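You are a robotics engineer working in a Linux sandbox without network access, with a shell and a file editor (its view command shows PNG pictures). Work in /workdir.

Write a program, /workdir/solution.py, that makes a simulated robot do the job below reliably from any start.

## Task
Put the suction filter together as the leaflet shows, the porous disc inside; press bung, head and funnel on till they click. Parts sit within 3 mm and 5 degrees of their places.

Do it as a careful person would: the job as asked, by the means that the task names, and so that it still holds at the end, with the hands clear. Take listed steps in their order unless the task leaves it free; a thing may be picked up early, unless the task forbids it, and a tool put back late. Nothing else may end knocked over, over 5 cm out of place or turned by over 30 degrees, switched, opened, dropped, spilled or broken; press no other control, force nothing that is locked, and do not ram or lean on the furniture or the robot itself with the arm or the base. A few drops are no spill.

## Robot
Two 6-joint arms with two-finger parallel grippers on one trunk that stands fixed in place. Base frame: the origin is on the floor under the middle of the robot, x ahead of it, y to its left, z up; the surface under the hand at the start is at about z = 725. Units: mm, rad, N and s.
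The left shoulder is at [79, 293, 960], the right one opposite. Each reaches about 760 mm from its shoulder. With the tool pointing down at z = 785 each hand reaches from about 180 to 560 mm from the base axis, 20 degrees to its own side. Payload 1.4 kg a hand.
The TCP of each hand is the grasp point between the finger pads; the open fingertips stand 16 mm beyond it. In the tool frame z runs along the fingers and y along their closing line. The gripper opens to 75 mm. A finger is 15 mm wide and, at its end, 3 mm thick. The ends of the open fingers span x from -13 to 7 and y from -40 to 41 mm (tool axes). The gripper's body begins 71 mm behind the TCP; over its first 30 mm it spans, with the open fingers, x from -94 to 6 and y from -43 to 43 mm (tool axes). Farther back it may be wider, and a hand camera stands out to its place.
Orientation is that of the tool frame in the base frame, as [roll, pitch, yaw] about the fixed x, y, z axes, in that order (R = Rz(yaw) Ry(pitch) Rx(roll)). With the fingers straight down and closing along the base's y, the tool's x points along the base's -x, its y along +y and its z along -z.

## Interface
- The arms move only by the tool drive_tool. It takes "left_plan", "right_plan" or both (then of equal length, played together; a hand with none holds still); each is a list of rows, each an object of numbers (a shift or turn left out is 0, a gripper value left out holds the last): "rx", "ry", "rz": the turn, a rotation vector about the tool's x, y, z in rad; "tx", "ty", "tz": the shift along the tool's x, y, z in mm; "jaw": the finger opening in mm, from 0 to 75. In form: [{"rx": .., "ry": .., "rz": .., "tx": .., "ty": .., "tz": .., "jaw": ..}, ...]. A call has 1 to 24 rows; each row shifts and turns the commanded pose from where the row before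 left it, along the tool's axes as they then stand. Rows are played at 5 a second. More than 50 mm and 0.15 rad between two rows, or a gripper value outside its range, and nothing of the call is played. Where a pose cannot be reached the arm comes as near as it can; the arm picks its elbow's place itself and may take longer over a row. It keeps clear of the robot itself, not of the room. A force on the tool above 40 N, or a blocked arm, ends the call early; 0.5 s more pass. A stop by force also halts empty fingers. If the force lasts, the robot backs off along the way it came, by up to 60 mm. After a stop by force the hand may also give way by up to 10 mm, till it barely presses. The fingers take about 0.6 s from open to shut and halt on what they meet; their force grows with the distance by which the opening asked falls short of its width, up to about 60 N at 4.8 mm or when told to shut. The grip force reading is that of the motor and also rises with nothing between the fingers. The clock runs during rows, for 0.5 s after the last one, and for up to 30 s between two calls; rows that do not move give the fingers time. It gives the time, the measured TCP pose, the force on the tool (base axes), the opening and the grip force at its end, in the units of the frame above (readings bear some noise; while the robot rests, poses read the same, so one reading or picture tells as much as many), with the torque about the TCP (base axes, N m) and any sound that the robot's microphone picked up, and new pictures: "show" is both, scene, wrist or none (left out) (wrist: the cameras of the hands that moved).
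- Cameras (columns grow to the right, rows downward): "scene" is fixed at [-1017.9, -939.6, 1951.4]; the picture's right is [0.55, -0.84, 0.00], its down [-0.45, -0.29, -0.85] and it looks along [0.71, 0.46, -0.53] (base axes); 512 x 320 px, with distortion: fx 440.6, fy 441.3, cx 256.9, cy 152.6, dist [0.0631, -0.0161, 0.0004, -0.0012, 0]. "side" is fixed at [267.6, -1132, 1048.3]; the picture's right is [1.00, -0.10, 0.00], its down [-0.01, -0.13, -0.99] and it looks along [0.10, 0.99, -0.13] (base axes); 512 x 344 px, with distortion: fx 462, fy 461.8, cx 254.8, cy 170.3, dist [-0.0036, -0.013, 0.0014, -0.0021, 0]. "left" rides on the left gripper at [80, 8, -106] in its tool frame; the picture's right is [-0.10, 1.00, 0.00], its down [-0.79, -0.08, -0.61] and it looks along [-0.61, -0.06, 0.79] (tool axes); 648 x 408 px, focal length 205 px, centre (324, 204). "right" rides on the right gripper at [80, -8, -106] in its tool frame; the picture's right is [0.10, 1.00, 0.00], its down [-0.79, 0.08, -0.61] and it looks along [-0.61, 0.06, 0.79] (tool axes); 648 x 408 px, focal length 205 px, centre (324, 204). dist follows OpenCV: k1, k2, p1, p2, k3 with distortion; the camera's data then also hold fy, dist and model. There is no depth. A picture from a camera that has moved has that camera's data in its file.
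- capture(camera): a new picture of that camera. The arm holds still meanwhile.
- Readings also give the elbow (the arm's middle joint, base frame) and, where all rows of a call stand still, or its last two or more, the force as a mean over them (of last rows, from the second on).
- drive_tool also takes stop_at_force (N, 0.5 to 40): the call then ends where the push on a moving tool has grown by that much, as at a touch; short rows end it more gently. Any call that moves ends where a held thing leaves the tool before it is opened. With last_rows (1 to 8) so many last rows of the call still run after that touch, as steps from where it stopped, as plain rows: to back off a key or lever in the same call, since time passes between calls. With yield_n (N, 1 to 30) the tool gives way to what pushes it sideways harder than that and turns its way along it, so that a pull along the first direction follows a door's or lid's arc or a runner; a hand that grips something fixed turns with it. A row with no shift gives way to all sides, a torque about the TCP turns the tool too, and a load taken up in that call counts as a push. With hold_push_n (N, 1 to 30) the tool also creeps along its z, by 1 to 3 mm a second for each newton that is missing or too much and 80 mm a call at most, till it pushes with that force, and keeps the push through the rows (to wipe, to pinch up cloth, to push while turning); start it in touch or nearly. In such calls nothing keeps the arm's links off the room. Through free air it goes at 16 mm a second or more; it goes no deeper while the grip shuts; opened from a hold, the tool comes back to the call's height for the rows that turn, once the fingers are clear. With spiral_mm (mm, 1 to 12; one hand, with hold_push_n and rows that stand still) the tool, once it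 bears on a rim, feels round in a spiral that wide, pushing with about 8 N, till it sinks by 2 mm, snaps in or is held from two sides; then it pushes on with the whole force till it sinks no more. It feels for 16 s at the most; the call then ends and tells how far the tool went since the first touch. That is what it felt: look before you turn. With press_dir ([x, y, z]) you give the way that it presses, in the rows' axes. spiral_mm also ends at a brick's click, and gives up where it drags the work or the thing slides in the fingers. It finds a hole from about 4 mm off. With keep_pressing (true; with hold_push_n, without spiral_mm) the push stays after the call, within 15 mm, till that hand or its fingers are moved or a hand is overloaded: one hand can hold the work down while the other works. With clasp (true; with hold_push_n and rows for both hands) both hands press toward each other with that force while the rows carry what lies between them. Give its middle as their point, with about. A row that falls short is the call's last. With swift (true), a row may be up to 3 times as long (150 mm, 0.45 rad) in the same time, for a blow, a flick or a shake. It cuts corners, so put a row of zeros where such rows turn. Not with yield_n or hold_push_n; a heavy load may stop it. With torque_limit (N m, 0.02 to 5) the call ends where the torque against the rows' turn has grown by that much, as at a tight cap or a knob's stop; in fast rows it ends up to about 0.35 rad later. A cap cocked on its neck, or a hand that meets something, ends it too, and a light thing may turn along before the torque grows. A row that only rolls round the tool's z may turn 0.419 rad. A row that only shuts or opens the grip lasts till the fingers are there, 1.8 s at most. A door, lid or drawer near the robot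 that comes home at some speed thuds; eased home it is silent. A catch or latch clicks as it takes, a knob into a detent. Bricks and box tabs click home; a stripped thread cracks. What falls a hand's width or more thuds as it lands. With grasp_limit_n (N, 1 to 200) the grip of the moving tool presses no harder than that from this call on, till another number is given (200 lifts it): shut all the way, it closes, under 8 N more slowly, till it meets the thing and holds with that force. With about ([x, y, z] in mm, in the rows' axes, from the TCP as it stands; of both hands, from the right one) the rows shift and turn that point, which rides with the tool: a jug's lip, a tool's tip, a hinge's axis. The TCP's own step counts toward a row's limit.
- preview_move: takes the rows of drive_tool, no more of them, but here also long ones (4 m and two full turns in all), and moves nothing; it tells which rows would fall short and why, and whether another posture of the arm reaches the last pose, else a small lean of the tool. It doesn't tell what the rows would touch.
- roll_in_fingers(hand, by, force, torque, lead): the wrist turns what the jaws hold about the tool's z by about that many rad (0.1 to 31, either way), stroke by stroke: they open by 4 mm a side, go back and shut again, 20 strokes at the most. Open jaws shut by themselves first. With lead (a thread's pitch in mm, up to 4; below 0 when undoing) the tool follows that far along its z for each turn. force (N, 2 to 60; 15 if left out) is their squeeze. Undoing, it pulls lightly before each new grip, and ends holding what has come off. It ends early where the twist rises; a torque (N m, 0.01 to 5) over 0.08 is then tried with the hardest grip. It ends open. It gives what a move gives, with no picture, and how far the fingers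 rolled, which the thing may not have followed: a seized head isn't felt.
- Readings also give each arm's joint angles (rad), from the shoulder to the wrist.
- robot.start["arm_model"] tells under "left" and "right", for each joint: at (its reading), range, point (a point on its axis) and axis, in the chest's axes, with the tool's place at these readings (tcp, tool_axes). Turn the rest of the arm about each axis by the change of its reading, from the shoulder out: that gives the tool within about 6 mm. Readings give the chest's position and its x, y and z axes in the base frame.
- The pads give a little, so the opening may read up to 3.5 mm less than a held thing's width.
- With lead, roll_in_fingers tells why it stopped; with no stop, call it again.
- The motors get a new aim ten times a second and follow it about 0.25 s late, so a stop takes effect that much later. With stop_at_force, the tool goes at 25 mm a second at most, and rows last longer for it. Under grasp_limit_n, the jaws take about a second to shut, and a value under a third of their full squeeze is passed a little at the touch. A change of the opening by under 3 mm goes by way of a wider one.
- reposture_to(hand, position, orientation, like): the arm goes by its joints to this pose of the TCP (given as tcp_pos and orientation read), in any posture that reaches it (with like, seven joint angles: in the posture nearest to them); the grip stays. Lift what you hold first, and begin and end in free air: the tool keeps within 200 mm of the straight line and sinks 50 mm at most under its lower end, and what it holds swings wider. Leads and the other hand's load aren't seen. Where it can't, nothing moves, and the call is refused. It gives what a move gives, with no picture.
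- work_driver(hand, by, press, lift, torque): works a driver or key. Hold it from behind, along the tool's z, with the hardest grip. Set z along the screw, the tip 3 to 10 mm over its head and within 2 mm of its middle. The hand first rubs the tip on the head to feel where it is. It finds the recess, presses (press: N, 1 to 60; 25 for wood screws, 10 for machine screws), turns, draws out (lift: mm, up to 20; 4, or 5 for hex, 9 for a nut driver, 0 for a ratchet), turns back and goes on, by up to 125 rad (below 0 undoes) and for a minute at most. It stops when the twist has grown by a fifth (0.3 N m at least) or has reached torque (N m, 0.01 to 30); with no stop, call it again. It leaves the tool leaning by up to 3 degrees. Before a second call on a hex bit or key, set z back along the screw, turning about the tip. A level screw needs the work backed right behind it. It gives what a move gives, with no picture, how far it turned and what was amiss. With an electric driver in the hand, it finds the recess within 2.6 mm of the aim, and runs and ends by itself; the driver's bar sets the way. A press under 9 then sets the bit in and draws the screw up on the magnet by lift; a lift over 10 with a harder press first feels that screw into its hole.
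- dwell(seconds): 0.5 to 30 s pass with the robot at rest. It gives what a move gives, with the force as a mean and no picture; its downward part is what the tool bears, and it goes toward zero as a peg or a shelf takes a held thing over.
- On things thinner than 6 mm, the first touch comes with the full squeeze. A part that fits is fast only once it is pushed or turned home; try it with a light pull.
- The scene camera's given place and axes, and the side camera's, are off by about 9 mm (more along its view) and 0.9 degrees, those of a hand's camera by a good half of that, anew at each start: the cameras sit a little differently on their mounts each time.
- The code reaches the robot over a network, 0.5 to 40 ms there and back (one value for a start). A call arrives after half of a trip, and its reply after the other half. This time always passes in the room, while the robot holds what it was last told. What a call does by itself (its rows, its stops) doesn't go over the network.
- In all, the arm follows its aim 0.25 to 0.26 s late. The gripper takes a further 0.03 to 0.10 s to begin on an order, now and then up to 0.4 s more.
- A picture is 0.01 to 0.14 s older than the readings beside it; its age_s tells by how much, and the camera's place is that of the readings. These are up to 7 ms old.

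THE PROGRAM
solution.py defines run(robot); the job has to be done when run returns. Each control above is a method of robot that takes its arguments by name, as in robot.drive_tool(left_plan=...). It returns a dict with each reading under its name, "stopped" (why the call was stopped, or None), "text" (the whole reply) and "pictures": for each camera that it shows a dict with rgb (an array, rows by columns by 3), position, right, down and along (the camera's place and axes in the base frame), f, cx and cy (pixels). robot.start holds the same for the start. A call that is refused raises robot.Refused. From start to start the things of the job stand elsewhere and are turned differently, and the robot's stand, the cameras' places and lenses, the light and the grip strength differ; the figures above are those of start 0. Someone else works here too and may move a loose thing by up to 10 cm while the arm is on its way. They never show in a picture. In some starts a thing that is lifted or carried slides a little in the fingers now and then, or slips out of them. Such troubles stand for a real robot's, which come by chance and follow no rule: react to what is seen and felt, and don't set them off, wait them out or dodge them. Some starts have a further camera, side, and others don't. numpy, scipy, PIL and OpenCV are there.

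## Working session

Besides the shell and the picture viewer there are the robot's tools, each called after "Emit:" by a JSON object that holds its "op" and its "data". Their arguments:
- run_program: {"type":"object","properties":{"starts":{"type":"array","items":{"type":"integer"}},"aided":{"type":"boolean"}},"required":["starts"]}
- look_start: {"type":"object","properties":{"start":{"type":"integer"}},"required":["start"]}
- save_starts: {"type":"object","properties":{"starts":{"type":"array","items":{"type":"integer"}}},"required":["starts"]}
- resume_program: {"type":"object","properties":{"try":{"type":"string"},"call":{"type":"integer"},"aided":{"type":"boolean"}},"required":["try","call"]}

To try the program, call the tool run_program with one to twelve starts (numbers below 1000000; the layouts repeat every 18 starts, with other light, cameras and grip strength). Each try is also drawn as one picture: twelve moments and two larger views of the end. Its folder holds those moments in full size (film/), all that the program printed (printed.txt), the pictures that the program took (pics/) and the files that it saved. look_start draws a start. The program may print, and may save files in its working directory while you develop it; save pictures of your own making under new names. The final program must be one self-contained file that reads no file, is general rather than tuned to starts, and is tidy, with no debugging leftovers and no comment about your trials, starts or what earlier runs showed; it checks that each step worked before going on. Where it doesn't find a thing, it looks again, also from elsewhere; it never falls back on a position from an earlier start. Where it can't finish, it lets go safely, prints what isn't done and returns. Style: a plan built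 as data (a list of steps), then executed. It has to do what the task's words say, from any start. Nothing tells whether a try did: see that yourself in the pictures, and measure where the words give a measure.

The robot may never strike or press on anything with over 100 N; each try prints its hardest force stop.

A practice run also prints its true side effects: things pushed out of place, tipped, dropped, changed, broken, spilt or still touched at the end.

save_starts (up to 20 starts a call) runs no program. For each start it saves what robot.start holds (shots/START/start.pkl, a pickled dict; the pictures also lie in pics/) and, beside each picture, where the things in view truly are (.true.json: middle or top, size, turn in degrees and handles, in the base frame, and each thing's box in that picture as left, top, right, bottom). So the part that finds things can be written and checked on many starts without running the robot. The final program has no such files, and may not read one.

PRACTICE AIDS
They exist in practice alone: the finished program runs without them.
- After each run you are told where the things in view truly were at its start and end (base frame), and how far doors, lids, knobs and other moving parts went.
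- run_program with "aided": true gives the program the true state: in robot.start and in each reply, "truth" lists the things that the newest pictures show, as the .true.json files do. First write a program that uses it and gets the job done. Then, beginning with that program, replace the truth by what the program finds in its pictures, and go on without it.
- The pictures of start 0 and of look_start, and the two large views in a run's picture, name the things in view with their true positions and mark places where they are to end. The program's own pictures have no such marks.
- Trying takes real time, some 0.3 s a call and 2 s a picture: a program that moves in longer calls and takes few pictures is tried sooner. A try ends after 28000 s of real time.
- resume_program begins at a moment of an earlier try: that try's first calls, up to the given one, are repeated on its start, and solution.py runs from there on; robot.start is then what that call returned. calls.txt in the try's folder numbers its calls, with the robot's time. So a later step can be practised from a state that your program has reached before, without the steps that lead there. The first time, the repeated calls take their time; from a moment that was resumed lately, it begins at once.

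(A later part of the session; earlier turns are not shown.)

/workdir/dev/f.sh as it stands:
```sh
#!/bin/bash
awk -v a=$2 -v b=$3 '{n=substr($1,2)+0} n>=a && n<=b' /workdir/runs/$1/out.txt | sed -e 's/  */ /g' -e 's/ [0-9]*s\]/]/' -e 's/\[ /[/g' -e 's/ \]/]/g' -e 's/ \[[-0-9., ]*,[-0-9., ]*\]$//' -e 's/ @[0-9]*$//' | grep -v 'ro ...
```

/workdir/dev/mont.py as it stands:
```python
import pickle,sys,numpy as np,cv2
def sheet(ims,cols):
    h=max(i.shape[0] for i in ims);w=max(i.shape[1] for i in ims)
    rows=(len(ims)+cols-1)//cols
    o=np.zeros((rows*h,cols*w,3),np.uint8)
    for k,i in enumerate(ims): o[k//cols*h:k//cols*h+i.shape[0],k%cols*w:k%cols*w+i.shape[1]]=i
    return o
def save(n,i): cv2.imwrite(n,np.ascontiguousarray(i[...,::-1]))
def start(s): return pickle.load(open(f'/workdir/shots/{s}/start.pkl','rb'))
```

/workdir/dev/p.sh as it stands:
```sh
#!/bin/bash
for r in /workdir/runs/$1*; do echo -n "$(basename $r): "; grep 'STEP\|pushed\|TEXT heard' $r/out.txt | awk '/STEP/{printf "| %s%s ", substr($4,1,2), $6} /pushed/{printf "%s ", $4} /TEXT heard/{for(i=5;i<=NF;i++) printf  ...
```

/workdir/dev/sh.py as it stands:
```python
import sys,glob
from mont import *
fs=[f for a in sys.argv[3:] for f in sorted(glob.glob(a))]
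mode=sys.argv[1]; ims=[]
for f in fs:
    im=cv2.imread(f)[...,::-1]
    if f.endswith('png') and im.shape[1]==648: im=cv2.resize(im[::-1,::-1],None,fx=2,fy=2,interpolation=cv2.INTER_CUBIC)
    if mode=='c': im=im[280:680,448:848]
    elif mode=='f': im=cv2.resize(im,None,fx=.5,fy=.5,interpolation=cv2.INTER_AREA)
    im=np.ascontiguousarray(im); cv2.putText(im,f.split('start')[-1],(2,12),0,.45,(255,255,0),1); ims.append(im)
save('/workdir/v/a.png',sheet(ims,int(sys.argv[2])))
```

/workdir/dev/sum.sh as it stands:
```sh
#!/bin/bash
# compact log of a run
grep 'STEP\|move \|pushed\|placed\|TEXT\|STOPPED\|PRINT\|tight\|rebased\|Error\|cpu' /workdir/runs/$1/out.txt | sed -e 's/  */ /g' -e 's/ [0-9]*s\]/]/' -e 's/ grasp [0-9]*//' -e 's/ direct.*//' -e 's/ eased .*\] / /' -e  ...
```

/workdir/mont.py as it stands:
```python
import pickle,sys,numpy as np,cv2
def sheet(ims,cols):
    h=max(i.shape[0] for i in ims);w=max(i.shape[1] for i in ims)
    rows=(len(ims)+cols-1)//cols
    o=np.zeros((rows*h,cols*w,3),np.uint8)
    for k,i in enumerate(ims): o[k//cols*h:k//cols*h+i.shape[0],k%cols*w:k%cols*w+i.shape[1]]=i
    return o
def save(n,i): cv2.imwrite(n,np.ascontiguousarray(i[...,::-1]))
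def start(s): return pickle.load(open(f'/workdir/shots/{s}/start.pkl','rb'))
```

Emit:
{"op": "run_program", "data": {"starts": [55,56,58,59,60,61,63,64,66,67,69,70]}}

```text
start 55: the program ran to its end; ended at 461 s after 281 calls; force stops 0; side effects: none; picture: runs/028_start55/film.png
truly, at the start (base frame, mm): porous disc middle [515.0, 267.0, 731.0], turned 90.0 degrees; funnel lid middle [323.0, -108.0, 747.0], turned 50.0 degrees; rubber bung middle [354.0, 148.0, 747.0], turned 89.0 degrees; filter head middle [351.0, -259.0, 761.0], turned -160.0 degrees; filter funnel middle [561.0, 29.0, 768.0], turned 2.0 degrees; suction foot middle [457.0, -10.0, 762.0], turned -90.0 degrees; filter set board middle [430.0, -10.0, 743.0], turned -90.0 degrees; suction filter leaflet middle [738.0, -3.0, 858.0], turned -102.0 degrees
truly, at the end (base frame, mm): porous disc middle [456.0, -10.0, 832.0], turned 107.0 degrees; funnel lid middle [455.0, -10.0, 907.0], turned 41.0 degrees; rubber bung middle [455.0, -10.0, 790.0], turned 79.0 degrees; filter head middle [455.0, -10.0, 804.0], turned -149.0 degrees; filter funnel middle [455.0, -10.0, 864.0], turned -16.0 degrees; folded teal t-shirt middle [424.0, -569.0, 754.0], turned -89.0 degrees; folded teal t-shirt middle [441.0, -564.0, 734.0], turned -91.0 degrees
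The suction filter is put together.

start 56: the program ran to its end; ended at 424 s after 257 calls; force stops 0; side effects: none; picture: runs/028_start56/film.png
truly, at the start (base frame, mm): porous disc middle [226.0, 34.0, 731.0], turned -64.0 degrees; funnel lid middle [249.0, -237.0, 744.0], turned 54.0 degrees; rubber bung middle [477.0, 237.0, 739.0], turned -180.0 degrees; filter head middle [468.0, 83.0, 761.0], turned -137.0 degrees; filter funnel middle [274.0, -123.0, 770.0], turned 62.0 degrees; suction foot middle [407.0, -60.0, 762.0], turned -90.0 degrees; filter set board middle [380.0, -60.0, 743.0], turned -90.0 degrees; suction filter leaflet middle [665.0, 24.0, 858.0], turned -90.0 degrees
truly, at the end (base frame, mm): porous disc middle [406.0, -60.0, 832.0], turned -123.0 degrees; funnel lid middle [407.0, -61.0, 907.0], turned -7.0 degrees; rubber bung middle [405.0, -60.0, 790.0], turned 144.0 degrees; filter head middle [405.0, -60.0, 804.0], turned -148.0 degrees; filter funnel middle [406.0, -60.0, 864.0], turned 32.0 degrees; folded teal t-shirt middle [374.0, -619.0, 754.0], turned -89.0 degrees; folded teal t-shirt middle [391.0, -614.0, 734.0], turned -91.0 degrees; suction foot middle [407.0, -60.0, 762.0], turned -90.0 degrees; filter set board middle [380.0, -60.0, 743.0], turned -90.0 degrees
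The bung is no longer where it was.
Could not put the bung into the foot this time: something has been moved.
The suction filter is put together.

start 58: the program ran to its end; ended at 457 s after 278 calls; force stops 0; side effects: none; picture: runs/028_start58/film.png
truly, at the start (base frame, mm): porous disc middle [479.0, 214.0, 739.0], turned -143.0 degrees; funnel lid middle [249.0, 118.0, 744.0], turned -87.0 degrees; rubber bung middle [276.0, 4.0, 747.0], turned -167.0 degrees; filter head middle [429.0, -197.0, 761.0], turned 31.0 degrees; filter funnel middle [364.0, 260.0, 767.0], turned -132.0 degrees; suction foot middle [407.0, -10.0, 762.0], turned -90.0 degrees; filter set board middle [380.0, -10.0, 743.0], turned -90.0 degrees; suction filter leaflet middle [655.0, -74.0, 858.0], turned -80.0 degrees
truly, at the end (base frame, mm): porous disc middle [406.0, -11.0, 832.0], turned -173.0 degrees; funnel lid middle [406.0, -10.0, 907.0], turned 153.0 degrees; rubber bung middle [405.0, -10.0, 790.0], turned 164.0 degrees; filter head middle [406.0, -10.0, 804.0], turned 12.0 degrees; filter funnel middle [406.0, -10.0, 864.0], turned 159.0 degrees; folded teal t-shirt middle [374.0, -569.0, 754.0], turned -89.0 degrees; folded teal t-shirt middle [391.0, -564.0, 734.0], turned -91.0 degrees
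The suction filter is put together.

start 59: the program ran to its end; ended at 555 s after 333 calls; force stops 0; side effects: none; picture: runs/028_start59/film.png
truly, at the start (base frame, mm): porous disc middle [406.0, 99.0, 739.0], turned 175.0 degrees; funnel lid middle [387.0, -61.0, 747.0], turned 180.0 degrees; rubber bung middle [623.0, 267.0, 744.0], turned -80.0 degrees; filter head middle [551.0, -162.0, 761.0], turned 34.0 degrees; filter funnel middle [412.0, 250.0, 770.0], turned -13.0 degrees; suction foot middle [507.0, 40.0, 762.0], turned -90.0 degrees; filter set board middle [480.0, 40.0, 743.0], turned -90.0 degrees
truly, at the end (base frame, mm): porous disc middle [506.0, 39.0, 832.0], turned -167.0 degrees; funnel lid middle [508.0, 39.0, 908.0], turned -160.0 degrees; rubber bung middle [505.0, 40.0, 790.0], turned -123.0 degrees; filter head middle [505.0, 40.0, 804.0], turned -174.0 degrees; filter funnel middle [507.0, 39.0, 864.0], turned -33.0 degrees; folded teal t-shirt middle [474.0, -519.0, 754.0], turned -89.0 degrees; folded teal t-shirt middle [491.0, -514.0, 734.0], turned -91.0 degrees
Could not put the bung into the foot this time: the bung lies otherwise than it seemed from afar.
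The head is no longer where it was.
Could not put the head into the bung this time: something has been moved.
Could not lay the disc into the head this time: the left arm was stopped (stopped in row 10 (left hand): the held thing left the tool; the commanded pose is now the measured one).
The suction filter is put together.

start 60: the program ran to its end; ended at 425 s after 263 calls; force stops 0; side effects: none; picture: runs/028_start60/film.png
truly, at the start (base frame, mm): porous disc middle [473.0, 53.0, 739.0], turned -68.0 degrees; funnel lid middle [392.0, -204.0, 747.0], turned 120.0 degrees; rubber bung middle [510.0, 159.0, 747.0], turned 134.0 degrees; filter head middle [402.0, -84.0, 761.0], turned -141.0 degrees; filter funnel middle [314.0, 87.0, 762.0], turned 153.0 degrees; suction foot middle [507.0, -60.0, 762.0], turned -90.0 degrees; filter set board middle [480.0, -60.0, 743.0], turned -90.0 degrees; suction filter leaflet middle [732.0, -63.0, 858.0], turned -92.0 degrees
truly, at the end (base frame, mm): porous disc middle [506.0, -59.0, 832.0], turned -71.0 degrees; funnel lid middle [507.0, -59.0, 908.0], turned 132.0 degrees; rubber bung middle [505.0, -60.0, 790.0], turned 112.0 degrees; filter head middle [506.0, -60.0, 804.0], turned -141.0 degrees; filter funnel middle [506.0, -59.0, 864.0], turned 123.0 degrees; folded teal t-shirt middle [474.0, -619.0, 754.0], turned -89.0 degrees; folded teal t-shirt middle [491.0, -614.0, 734.0], turned -91.0 degrees
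The suction filter is put together.

start 61: the program ran to its end; ended at 497 s after 295 calls; force stops 0; side effects: none; picture: runs/028_start61/film.png
truly, at the start (base frame, mm): porous disc middle [340.0, 194.0, 739.0], turned -103.0 degrees; funnel lid middle [301.0, 49.0, 744.0], turned -63.0 degrees; rubber bung middle [574.0, 196.0, 744.0], turned 126.0 degrees; filter head middle [352.0, -203.0, 761.0], turned 9.0 degrees; filter funnel middle [357.0, 314.0, 767.0], turned -33.0 degrees; filter set board middle [430.0, 40.0, 743.0], turned -90.0 degrees; suction foot middle [457.0, 40.0, 762.0], turned -90.0 degrees; suction filter leaflet middle [737.0, 46.0, 858.0], turned -98.0 degrees
truly, at the end (base frame, mm): porous disc middle [456.0, 40.0, 832.0], turned -63.0 degrees; funnel lid middle [455.0, 40.0, 908.0], turned -13.0 degrees; rubber bung middle [455.0, 40.0, 790.0], turned 120.0 degrees; filter head middle [456.0, 40.0, 804.0], turned 9.0 degrees; filter funnel middle [456.0, 40.0, 864.0], turned -113.0 degrees; folded teal t-shirt middle [424.0, -519.0, 754.0], turned -89.0 degrees; folded teal t-shirt middle [441.0, -514.0, 734.0], turned -91.0 degrees
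The suction filter is put together.

start 63: the program ran to its end; ended at 449 s after 274 calls; force stops 0; side effects: none; picture: runs/028_start63/film.png
truly, at the start (base frame, mm): porous disc middle [363.0, 324.0, 731.0], turned 30.0 degrees; funnel lid middle [292.0, -155.0, 743.0], turned -31.0 degrees; rubber bung middle [316.0, -40.0, 747.0], turned 126.0 degrees; filter head middle [552.0, 79.0, 753.0], turned -92.0 degrees; filter funnel middle [508.0, 253.0, 770.0], turned 122.0 degrees; suction foot middle [457.0, 40.0, 762.0], turned -90.0 degrees; filter set board middle [430.0, 40.0, 743.0], turned -90.0 degrees; suction filter leaflet middle [713.0, 161.0, 858.0], turned -95.0 degrees
truly, at the end (base frame, mm): porous disc middle [455.0, 40.0, 832.0], turned -48.0 degrees; funnel lid middle [455.0, 40.0, 907.0], turned 18.0 degrees; rubber bung middle [455.0, 40.0, 790.0], turned 155.0 degrees; filter head middle [455.0, 40.0, 804.0], turned -111.0 degrees; filter funnel middle [455.0, 40.0, 864.0], turned 93.0 degrees; folded teal t-shirt middle [424.0, -519.0, 754.0], turned -89.0 degrees; folded teal t-shirt middle [441.0, -514.0, 734.0], turned -91.0 degrees
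The suction filter is put together.

start 64: the program ran to its end; ended at 910 s after 480 calls; force stops 0; side effects: none; picture: runs/028_start64/film.png
truly, at the start (base frame, mm): porous disc middle [389.0, 355.0, 735.0], turned 149.0 degrees; funnel lid middle [431.0, -41.0, 747.0], turned 69.0 degrees; rubber bung middle [336.0, 224.0, 744.0], turned 102.0 degrees; filter head middle [331.0, -156.0, 753.0], turned -64.0 degrees; filter funnel middle [511.0, 324.0, 770.0], turned 106.0 degrees; suction foot middle [507.0, 90.0, 762.0], turned -90.0 degrees; filter set board middle [480.0, 90.0, 743.0], turned -90.0 degrees
truly, at the end (base frame, mm): porous disc middle [510.0, 93.0, 832.0], turned 69.0 degrees; funnel lid middle [509.0, 94.0, 907.0], turned 80.0 degrees; rubber bung middle [509.0, 93.0, 790.0], turned 4.0 degrees; filter head middle [509.0, 93.0, 804.0], turned -33.0 degrees; filter funnel middle [509.0, 93.0, 864.0], turned 86.0 degrees; folded teal t-shirt middle [474.0, -469.0, 754.0], turned -89.0 degrees; folded teal t-shirt middle [491.0, -464.0, 734.0], turned -91.0 degrees
truly, parts that move: brown sample box left front ear turns from 90 (shut) to 0 (open) degrees: 0 at the start, 0 to 0 on the way, 0 at the end
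The suction filter is put together.

start 66: the program ran to its end; ended at 421 s after 255 calls; force stops 0; side effects: none; picture: runs/028_start66/film.png
truly, at the start (base frame, mm): porous disc middle [294.0, 190.0, 731.0], turned 90.0 degrees; funnel lid middle [276.0, 75.0, 739.0], turned 114.0 degrees; rubber bung middle [330.0, 296.0, 747.0], turned -34.0 degrees; filter head middle [424.0, -172.0, 753.0], turned 61.0 degrees; filter funnel middle [521.0, 325.0, 770.0], turned 30.0 degrees; filter set board middle [430.0, 90.0, 743.0], turned -90.0 degrees; suction foot middle [457.0, 90.0, 762.0], turned -90.0 degrees
truly, at the end (base frame, mm): porous disc middle [455.0, 91.0, 832.0], turned -29.0 degrees; funnel lid middle [455.0, 91.0, 907.0], turned 153.0 degrees; rubber bung middle [455.0, 90.0, 790.0], turned -25.0 degrees; filter head middle [455.0, 91.0, 804.0], turned 81.0 degrees; filter funnel middle [456.0, 91.0, 864.0], turned 3.0 degrees; folded teal t-shirt middle [424.0, -469.0, 754.0], turned -89.0 degrees; folded teal t-shirt middle [441.0, -464.0, 734.0], turned -91.0 degrees; suction foot middle [457.0, 90.0, 762.0], turned -90.0 degrees; filter set board middle [430.0, 90.0, 743.0], turned -90.0 degrees
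The suction filter is put together.

start 67: the program ran to its end; ended at 424 s after 261 calls; force stops 0; side effects: none; picture: runs/028_start67/film.png
truly, at the start (base frame, mm): porous disc middle [297.0, 137.0, 735.0], turned 133.0 degrees; funnel lid middle [351.0, -165.0, 747.0], turned -143.0 degrees; rubber bung middle [507.0, 217.0, 747.0], turned 104.0 degrees; filter head middle [317.0, -70.0, 761.0], turned -163.0 degrees; filter funnel middle [447.0, 108.0, 770.0], turned 77.0 degrees; suction foot middle [457.0, -10.0, 762.0], turned -90.0 degrees; filter set board middle [430.0, -10.0, 743.0], turned -90.0 degrees
truly, at the end (base frame, mm): porous disc middle [456.0, -9.0, 832.0], turned 46.0 degrees; funnel lid middle [456.0, -10.0, 907.0], turned -143.0 degrees; rubber bung middle [455.0, -10.0, 790.0], turned 105.0 degrees; filter head middle [456.0, -10.0, 804.0], turned 178.0 degrees; filter funnel middle [456.0, -10.0, 864.0], turned 87.0 degrees; folded teal t-shirt middle [424.0, -569.0, 754.0], turned -89.0 degrees; folded teal t-shirt middle [441.0, -564.0, 734.0], turned -91.0 degrees
The bung is no longer where it was.
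Could not put the bung into the foot this time: something has been moved.
The suction filter is put together.

start 69: the program ran to its end; ended at 410 s after 247 calls; force stops 0; side effects: none; picture: runs/028_start69/film.png
truly, at the start (base frame, mm): porous disc middle [446.0, 183.0, 739.0], turned 177.0 degrees; funnel lid middle [334.0, -184.0, 747.0], turned 66.0 degrees; rubber bung middle [493.0, -28.0, 747.0], turned 180.0 degrees; filter head middle [273.0, -304.0, 761.0], turned -155.0 degrees; filter funnel middle [243.0, -61.0, 767.0], turned 82.0 degrees; suction foot middle [407.0, -60.0, 762.0], turned -90.0 degrees; filter set board middle [380.0, -60.0, 743.0], turned -90.0 degrees; suction filter leaflet middle [677.0, -110.0, 858.0], turned -89.0 degrees
truly, at the end (base frame, mm): porous disc middle [405.0, -59.0, 832.0], turned 147.0 degrees; funnel lid middle [406.0, -59.0, 908.0], turned 67.0 degrees; rubber bung middle [405.0, -60.0, 790.0], turned -161.0 degrees; filter head middle [405.0, -60.0, 804.0], turned 176.0 degrees; filter funnel middle [405.0, -59.0, 864.0], turned -37.0 degrees; folded teal t-shirt middle [374.0, -619.0, 754.0], turned -89.0 degrees; folded teal t-shirt middle [391.0, -614.0, 734.0], turned -91.0 degrees; suction foot middle [407.0, -60.0, 762.0], turned -90.0 degrees; filter set board middle [380.0, -60.0, 743.0], turned -90.0 degrees
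The suction filter is put together.

start 70: the program ran to its end; ended at 468 s after 280 calls; force stops 0; side effects: none; picture: runs/028_start70/film.png
truly, at the start (base frame, mm): porous disc middle [396.0, 94.0, 735.0], turned 117.0 degrees; funnel lid middle [389.0, -87.0, 739.0], turned -175.0 degrees; rubber bung middle [464.0, -86.0, 747.0], turned 9.0 degrees; filter head middle [377.0, -304.0, 753.0], turned 161.0 degrees; filter funnel middle [560.0, 134.0, 770.0], turned 47.0 degrees; filter set board middle [530.0, -60.0, 743.0], turned -90.0 degrees; suction foot middle [557.0, -60.0, 762.0], turned -90.0 degrees
truly, at the end (base frame, mm): porous disc middle [556.0, -59.0, 832.0], turned 136.0 degrees; funnel lid middle [556.0, -60.0, 907.0], turned -166.0 degrees; rubber bung middle [555.0, -60.0, 790.0], turned 8.0 degrees; filter head middle [556.0, -60.0, 804.0], turned 161.0 degrees; filter funnel middle [556.0, -60.0, 864.0], turned 28.0 degrees; folded teal t-shirt middle [524.0, -619.0, 754.0], turned -89.0 degrees; folded teal t-shirt middle [541.0, -614.0, 734.0], turned -91.0 degrees
The suction filter is put together.
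```

```bash
cd /workdir && dev/p.sh 028; dev/sum.sh 028_start64 130 | head -70; grep 'base foot' runs/028_start64/out.txt | cut -c1-60
```

```text
028_start55: | pubung 4.7 | prbung S -0.3 | puhead S 0.2 | ladisc 2.6 | pufunnel S 0.2 | pulid P -0.7 | prfunnel S 0.3  
028_start56: | pubung | pubung 14.4 7.6 | prbung S 0.9 | puhead S 0.7 | ladisc 4.1 | pufunnel SP S P 0.1 S | pulid 1.2  
028_start58: | pubung 5.1 | prbung S 0.2 | puhead S P 0.4 | prhead S 0.0 | ladisc 3.6 | pufunnel 5.7 SP S -1.0 | pulid 1.8  
028_start59: | pubung | pubung 0.6 | pubung 2.0 | prbung S 1.0 | puhead TT | puhead S -0.2 | ladisc | ladisc 3.0 | pufunnel S 0.4 | pulid 2.0  
028_start60: | pubung 1.6 | prbung S 0.4 | puhead S 0.6 | ladisc 5.4 3.9 | pufunnel S -0.3 | pulid 1.6  
028_start61: | pubung 1.0 | pubung 2.2 | prbung S 0.0 | puhead S -0.3 | ladisc 0.5 | pufunnel S -0.4 | pulid 1.1  
028_start63: | pubung 5.8 | prbung S 1.5 | puhead S 0.6 | ladisc 4.6 4.0 | pufunnel SP S 0.1 | pulid 0.5  
028_start64: | pubung 15.9 15.4 16.3 16.3 14.4 14.0 13.8 14.8 14.5 14.3 14.8 13.9 14.2 14.3 13.6 13.7 13.9 13.8 13.6 13.5 12.4 12.5 11.8 11.4 14.4 14.2 13.7 13.7 13.9 13.7 14.5 13.3 13.9 13.8 13.5 14.0 -1.1 | prbung S 1.2 | puhead S -0.5 | ladisc 4.1 | pufunnel SP S -0.4 | pulid 1.8  
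028_start66: | pubung 5.3 | prbung S 0.3 | puhead S -0.3 | ladisc 2.9 | pufunnel S -0.5 | pulid 1.2  
028_start67: | pubung | pubung 3.7 | prbung S 0.4 | puhead S 0.1 | ladisc 2.3 | pufunnel SP S -0.4 | pulid 1.8  
028_start69: | pubung 13.1 6.0 | prbung S -0.0 | puhead S 0.2 | ladisc 3.5 | pufunnel P SS -0.9 | pulid 0.9  
028_start70: | pubung 2.2 | prbung S -0.0 | puhead S -1.7 | ladisc 2.9 | pufunnel S 0.3 P | prfunnel S 2.9 | pulid 2.0  
[0] STEP find the foot 1
[22] STEP put the bung into the foot 1
[22] move bung 1 lean 50.0 costs 6.8 9.2 16.1
[58] pushed 15.9 0
[62] pushed 15.4 0
[65] pushed 16.3 0
[68] pushed 16.3 0
[80] pushed 14.4 0
[84] pushed 14.0 0
[89] pushed 13.8 0
[92] pushed 14.8 0
[104] pushed 14.5 0
[107] pushed 14.3 0
[110] pushed 14.8 0
[115] pushed 13.9 0
[127] pushed 14.2 0
[131] pushed 14.3 0
[138] pushed 13.6 0
[144] pushed 13.7 0
[153] pushed 13.9 0
[156] pushed 13.8 0
[159] pushed 13.6 0
[162] pushed 13.5 0
[175] pushed 12.4 0
[178] pushed 12.5 0
[181] pushed 11.8 0
[184] pushed 11.4 0
[196] pushed 14.4 0
[200] pushed 14.2 0
[206] pushed 13.7 0
[213] pushed 13.7 0
[223] pushed 13.9 0
[227] pushed 13.7 0
[231] pushed 14.5 0
[237] pushed 13.3 0
[249] pushed 13.9 0
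[252] pushed 13.8 0
[259] pushed 13.5 0
[266] pushed 14.0 0
[291] pushed -1.1 0
[294] placed 0.92 [-0.56 -0.56 1.69] bung [27.45 1.59 66.19] tilt 0.2 [0.11 0.1 ] 
[294] STEP press the bung on till it clicks 1
[309] snap
[310] pushed 1.2 1
[311] STEP put the head into the bung 1
[311] move head 0 lean 30.0 costs 2.5 3.7 6.2
[353] snap
[354] pushed -0.5 2
[357] placed 0.82 [ 0.66 -0.14 -0.34] head [27.34 0.3 79.65] tilt 0.4 [-0.44 0.03] 
[357] STEP lay the disc into the head 1
[357] move disc 0 lean 25.0 costs 2.5 4.3 6.7
[392] pushed 4.1 2
[395] placed 0.81 [-0.04 0.11 0.38] disc [ 27.05 0.1 107.33] tilt 0.5 [-0.45 0.14] 
[395] STEP put the funnel on the head 1
[395] move funnel 0 lean 25.0 costs 1.5 3.4 5.0
[433] snap, pop
[434] snap
[435] pushed -0.4 3
[438] placed 0.76 [ 0.22 0.1 -0.6 ] funnel [ 27.13 1.37 138.84] tilt 0.4 [-0.15 0.38] 
[438] STEP put the lid on the funnel 1
[438] move lid 0 lean 30.0 costs 2.3 4.6 6.9
[475] pushed 1.8 3
[478] placed 1.05 [-0.56 0.43 0.12] lid [ 26.14 0.75 182.36] tilt 0.2 [ 0.02 -0.17] 
[478] STEP take the hands away 1
[480] PRINT The suction filter is put together.
[480] cpu 32.468667386
[43 84s] base foot [26.51  1.04 37.  ] tilt 0.0 [-0. -0.] 
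[46 89s] base foot [26.65  1.04 37.  ] tilt 0.0 [-0.  0.] 
[49 94s] base foot [26.75  1.72 37.  ] tilt 0.0 [0. 0.] 
[70 141s] base foot [26.77  2.41 37.  ] tilt 0.0 [0. 0.] 
[94 193s] base foot [27.01  2.51 37.  ] tilt 0.0 [0. 0.] 
[117 243s] base foot [27.    2.14 37.  ] tilt 0.0 [0. 0.] 
[146 302s] base foot [26.88  2.54 37.  ] tilt 0.0 [0. 0.] 
[164 341s] base foot [26.94  3.04 37.  ] tilt 0.0 [0. 0.] 
[186 388s] base foot [27.2   3.89 37.  ] tilt 0.0 [0. 0.] 
[215 448s] base foot [27.67  3.06 37.  ] tilt 0.0 [0. 0.] 
[239 497s] base foot [27.51  3.34 37.  ] tilt 0.0 [0. 0.] 
[268 557s] base foot [27.78  3.48 37.  ] tilt 0.0 [0. 0.] 
[294 599s] base foot [28.01  2.15 37.  ] tilt 0.0 [0. 0.] 
```

```bash
cd /workdir && dev/f.sh 028_start64 36 118 | grep -v miss | head -80; python dev/sh.py c 4 runs/028_start64/d043* runs/028_start64/d049* runs/028_start64/d070* runs/028_start64/d117* runs/028_start64/d186* runs/028_start64/d268* runs/028_start64/d294*
```

```text
[37] gripped 41.8 44 46.1 [-0.6 -2.61 1.54]
[39] held bung [-146.92 127.05 29.24] tilt 68.0 [-53.01 3.27] 
[43] held bung [22.73 -1.93 100.09] tilt 1.0 [-0.11 0.96] 
[43] base foot [26.51 1.04 37.] tilt 0.0 [-0. -0.] 
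[46] held bung [27.34 0.17 89.19] tilt 1.0 [-0.08 0.96] 
[46] base foot [26.65 1.04 37.] tilt 0.0 [-0. 0.] 
[49] held bung [26.69 0.44 83.95] tilt 0.6 [-0.47 0.42] 
[49] base foot [26.75 1.72 37.] tilt 0.0 [0. 0.] 
[54] push 16.0 [0. 0.77 16.83] [0.67 0.75 3.]
[55] push 14.5 [1.1 -0.59 15.91] [-0.61 -0.33 4.06]
[56] push 13.0 [0.9 -0.48 15.59] [-1.5 -1.03 3.72]
[57] push 11.5 [0.6 -0.12 15.32] [-0.76 -0.92 5.06]
[58] pushed 15.9 eased [0.73 0.92 16.43] [-0.76 -0.41 3.14] 0
[60] push 10.9 [1.37 1.33 15.36] [-1.82 -1.7 4.67]
[61] push 9.4 [1.06 1.51 14.69] [-3.21 -2.46 7.27]
[62] pushed 15.4 eased [1.66 1.85 16.06] [-2.37 -2.01 2.99] 0
[64] push 10.4 [1.58 2.56 15.68] [-1.07 -0.68 5.95]
[65] pushed 16.3 eased [1.29 3.27 16.66] [0.01 -0.04 2.03] 0
[67] push 11.3 [1.29 2.85 15.69] [-0.9 -0.52 6.21]
[68] pushed 16.3 eased [1.48 2.98 16.87] [0.03 0.11 1.57] 0
[70] held bung [23.41 -0.38 80.75] tilt 0.4 [0.19 0.32] 
[70] base foot [26.77 2.41 37.] tilt 0.0 [0. 0.] 
[75] push 16.0 [0.33 -0.25 16.3] [0.23 0.06 1.07]
[76] push 14.5 [-0.07 -0.5 14.74] [-1.33 -1.43 1.53]
[77] push 13.0 [0.53 0.12 14.82] [-3.61 -3.15 3.06]
[78] push 11.5 [0.06 0.7 14.18] [-2.22 -1.69 3.98]
[79] push 10.0 [0.36 0.31 13.77] [-1.68 -1.59 5.46]
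[80] pushed 14.4 eased [1.27 1.13 14.77] [-1.5 -1.35 2.11] 0
[82] push 9.4 [1.72 2.16 14.04] [-1.3 -1.47 4.03]
[83] push 7.9 [2.41 1.27 13.26] [-2.62 -1.69 7.41]
[84] pushed 14.0 eased [2.43 2.31 15.41] [1.2 1.43 2.59] 0
[86] push 9.0 [3.09 3.72 14.2] [-0.05 -0.48 4.07]
[87] push 7.5 [3.19 3.42 13.71] [-0.2 -0.19 4.52]
[88] push 6.0 [3.68 2.92 13.21] [-0.69 -0.61 6.14]
[89] pushed 13.8 eased [3.77 3.64 15.24] [1.79 1.48 1.09] 0
[91] push 8.8 [4.31 3.67 14.35] [-0.13 0.29 5.11]
[92] pushed 14.8 eased [4.5 3.41 15.95] [2.32 2.76 -0.26] 0
[94] held bung [27.26 1.97 83.49] tilt 0.2 [-0.03 0.2] 
[94] base foot [27.01 2.51 37.] tilt 0.0 [0. 0.] 
[99] push 16.0 [-0.86 -0.43 17.02] [1.45 1.22 -0.11]
[100] push 14.5 [-0.85 -0.54 16.02] [0.31 0.29 0.6]
[101] push 13.0 [-1.35 -0.67 15.24] [0.36 0.1 1.03]
[102] push 11.5 [-0.65 -1.06 14.62] [-2.47 -2.44 3.09]
[103] push 10.0 [-0.45 -1.26 13.81] [-1.47 -1.48 5.18]
[104] pushed 14.5 eased [-0.01 0.27 14.93] [-0.13 -0.09 2.67] 0
[106] push 9.5 [0.64 0.89 13.83] [-2.11 -1.44 5.37]
[107] pushed 14.3 eased [0.74 1.21 15.01] [-1.48 -0.59 2.54] 0
[109] push 9.3 [0.93 1.72 14.21] [-1.81 -1.22 6.]
[110] pushed 14.8 eased [1.53 1.87 15.57] [1.93 2.25 1.39] 0
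[112] push 9.8 [1.65 2.86 14.83] [1.08 0.75 1.86]
[113] push 8.3 [1.35 2.75 14.22] [-2.98 -2.5 4.1]
[114] push 6.8 [1.66 2.54 13.42] [-2.71 -2.41 5.44]
[115] pushed 13.9 eased [2.04 2.87 15.86] [-0.78 -0.47 -0.64] 0
[117] held bung [28.26 2.67 84.8] tilt 0.4 [0.37 0.14] 
[117] base foot [27. 2.14 37.] tilt 0.0 [0. 0.] 
```

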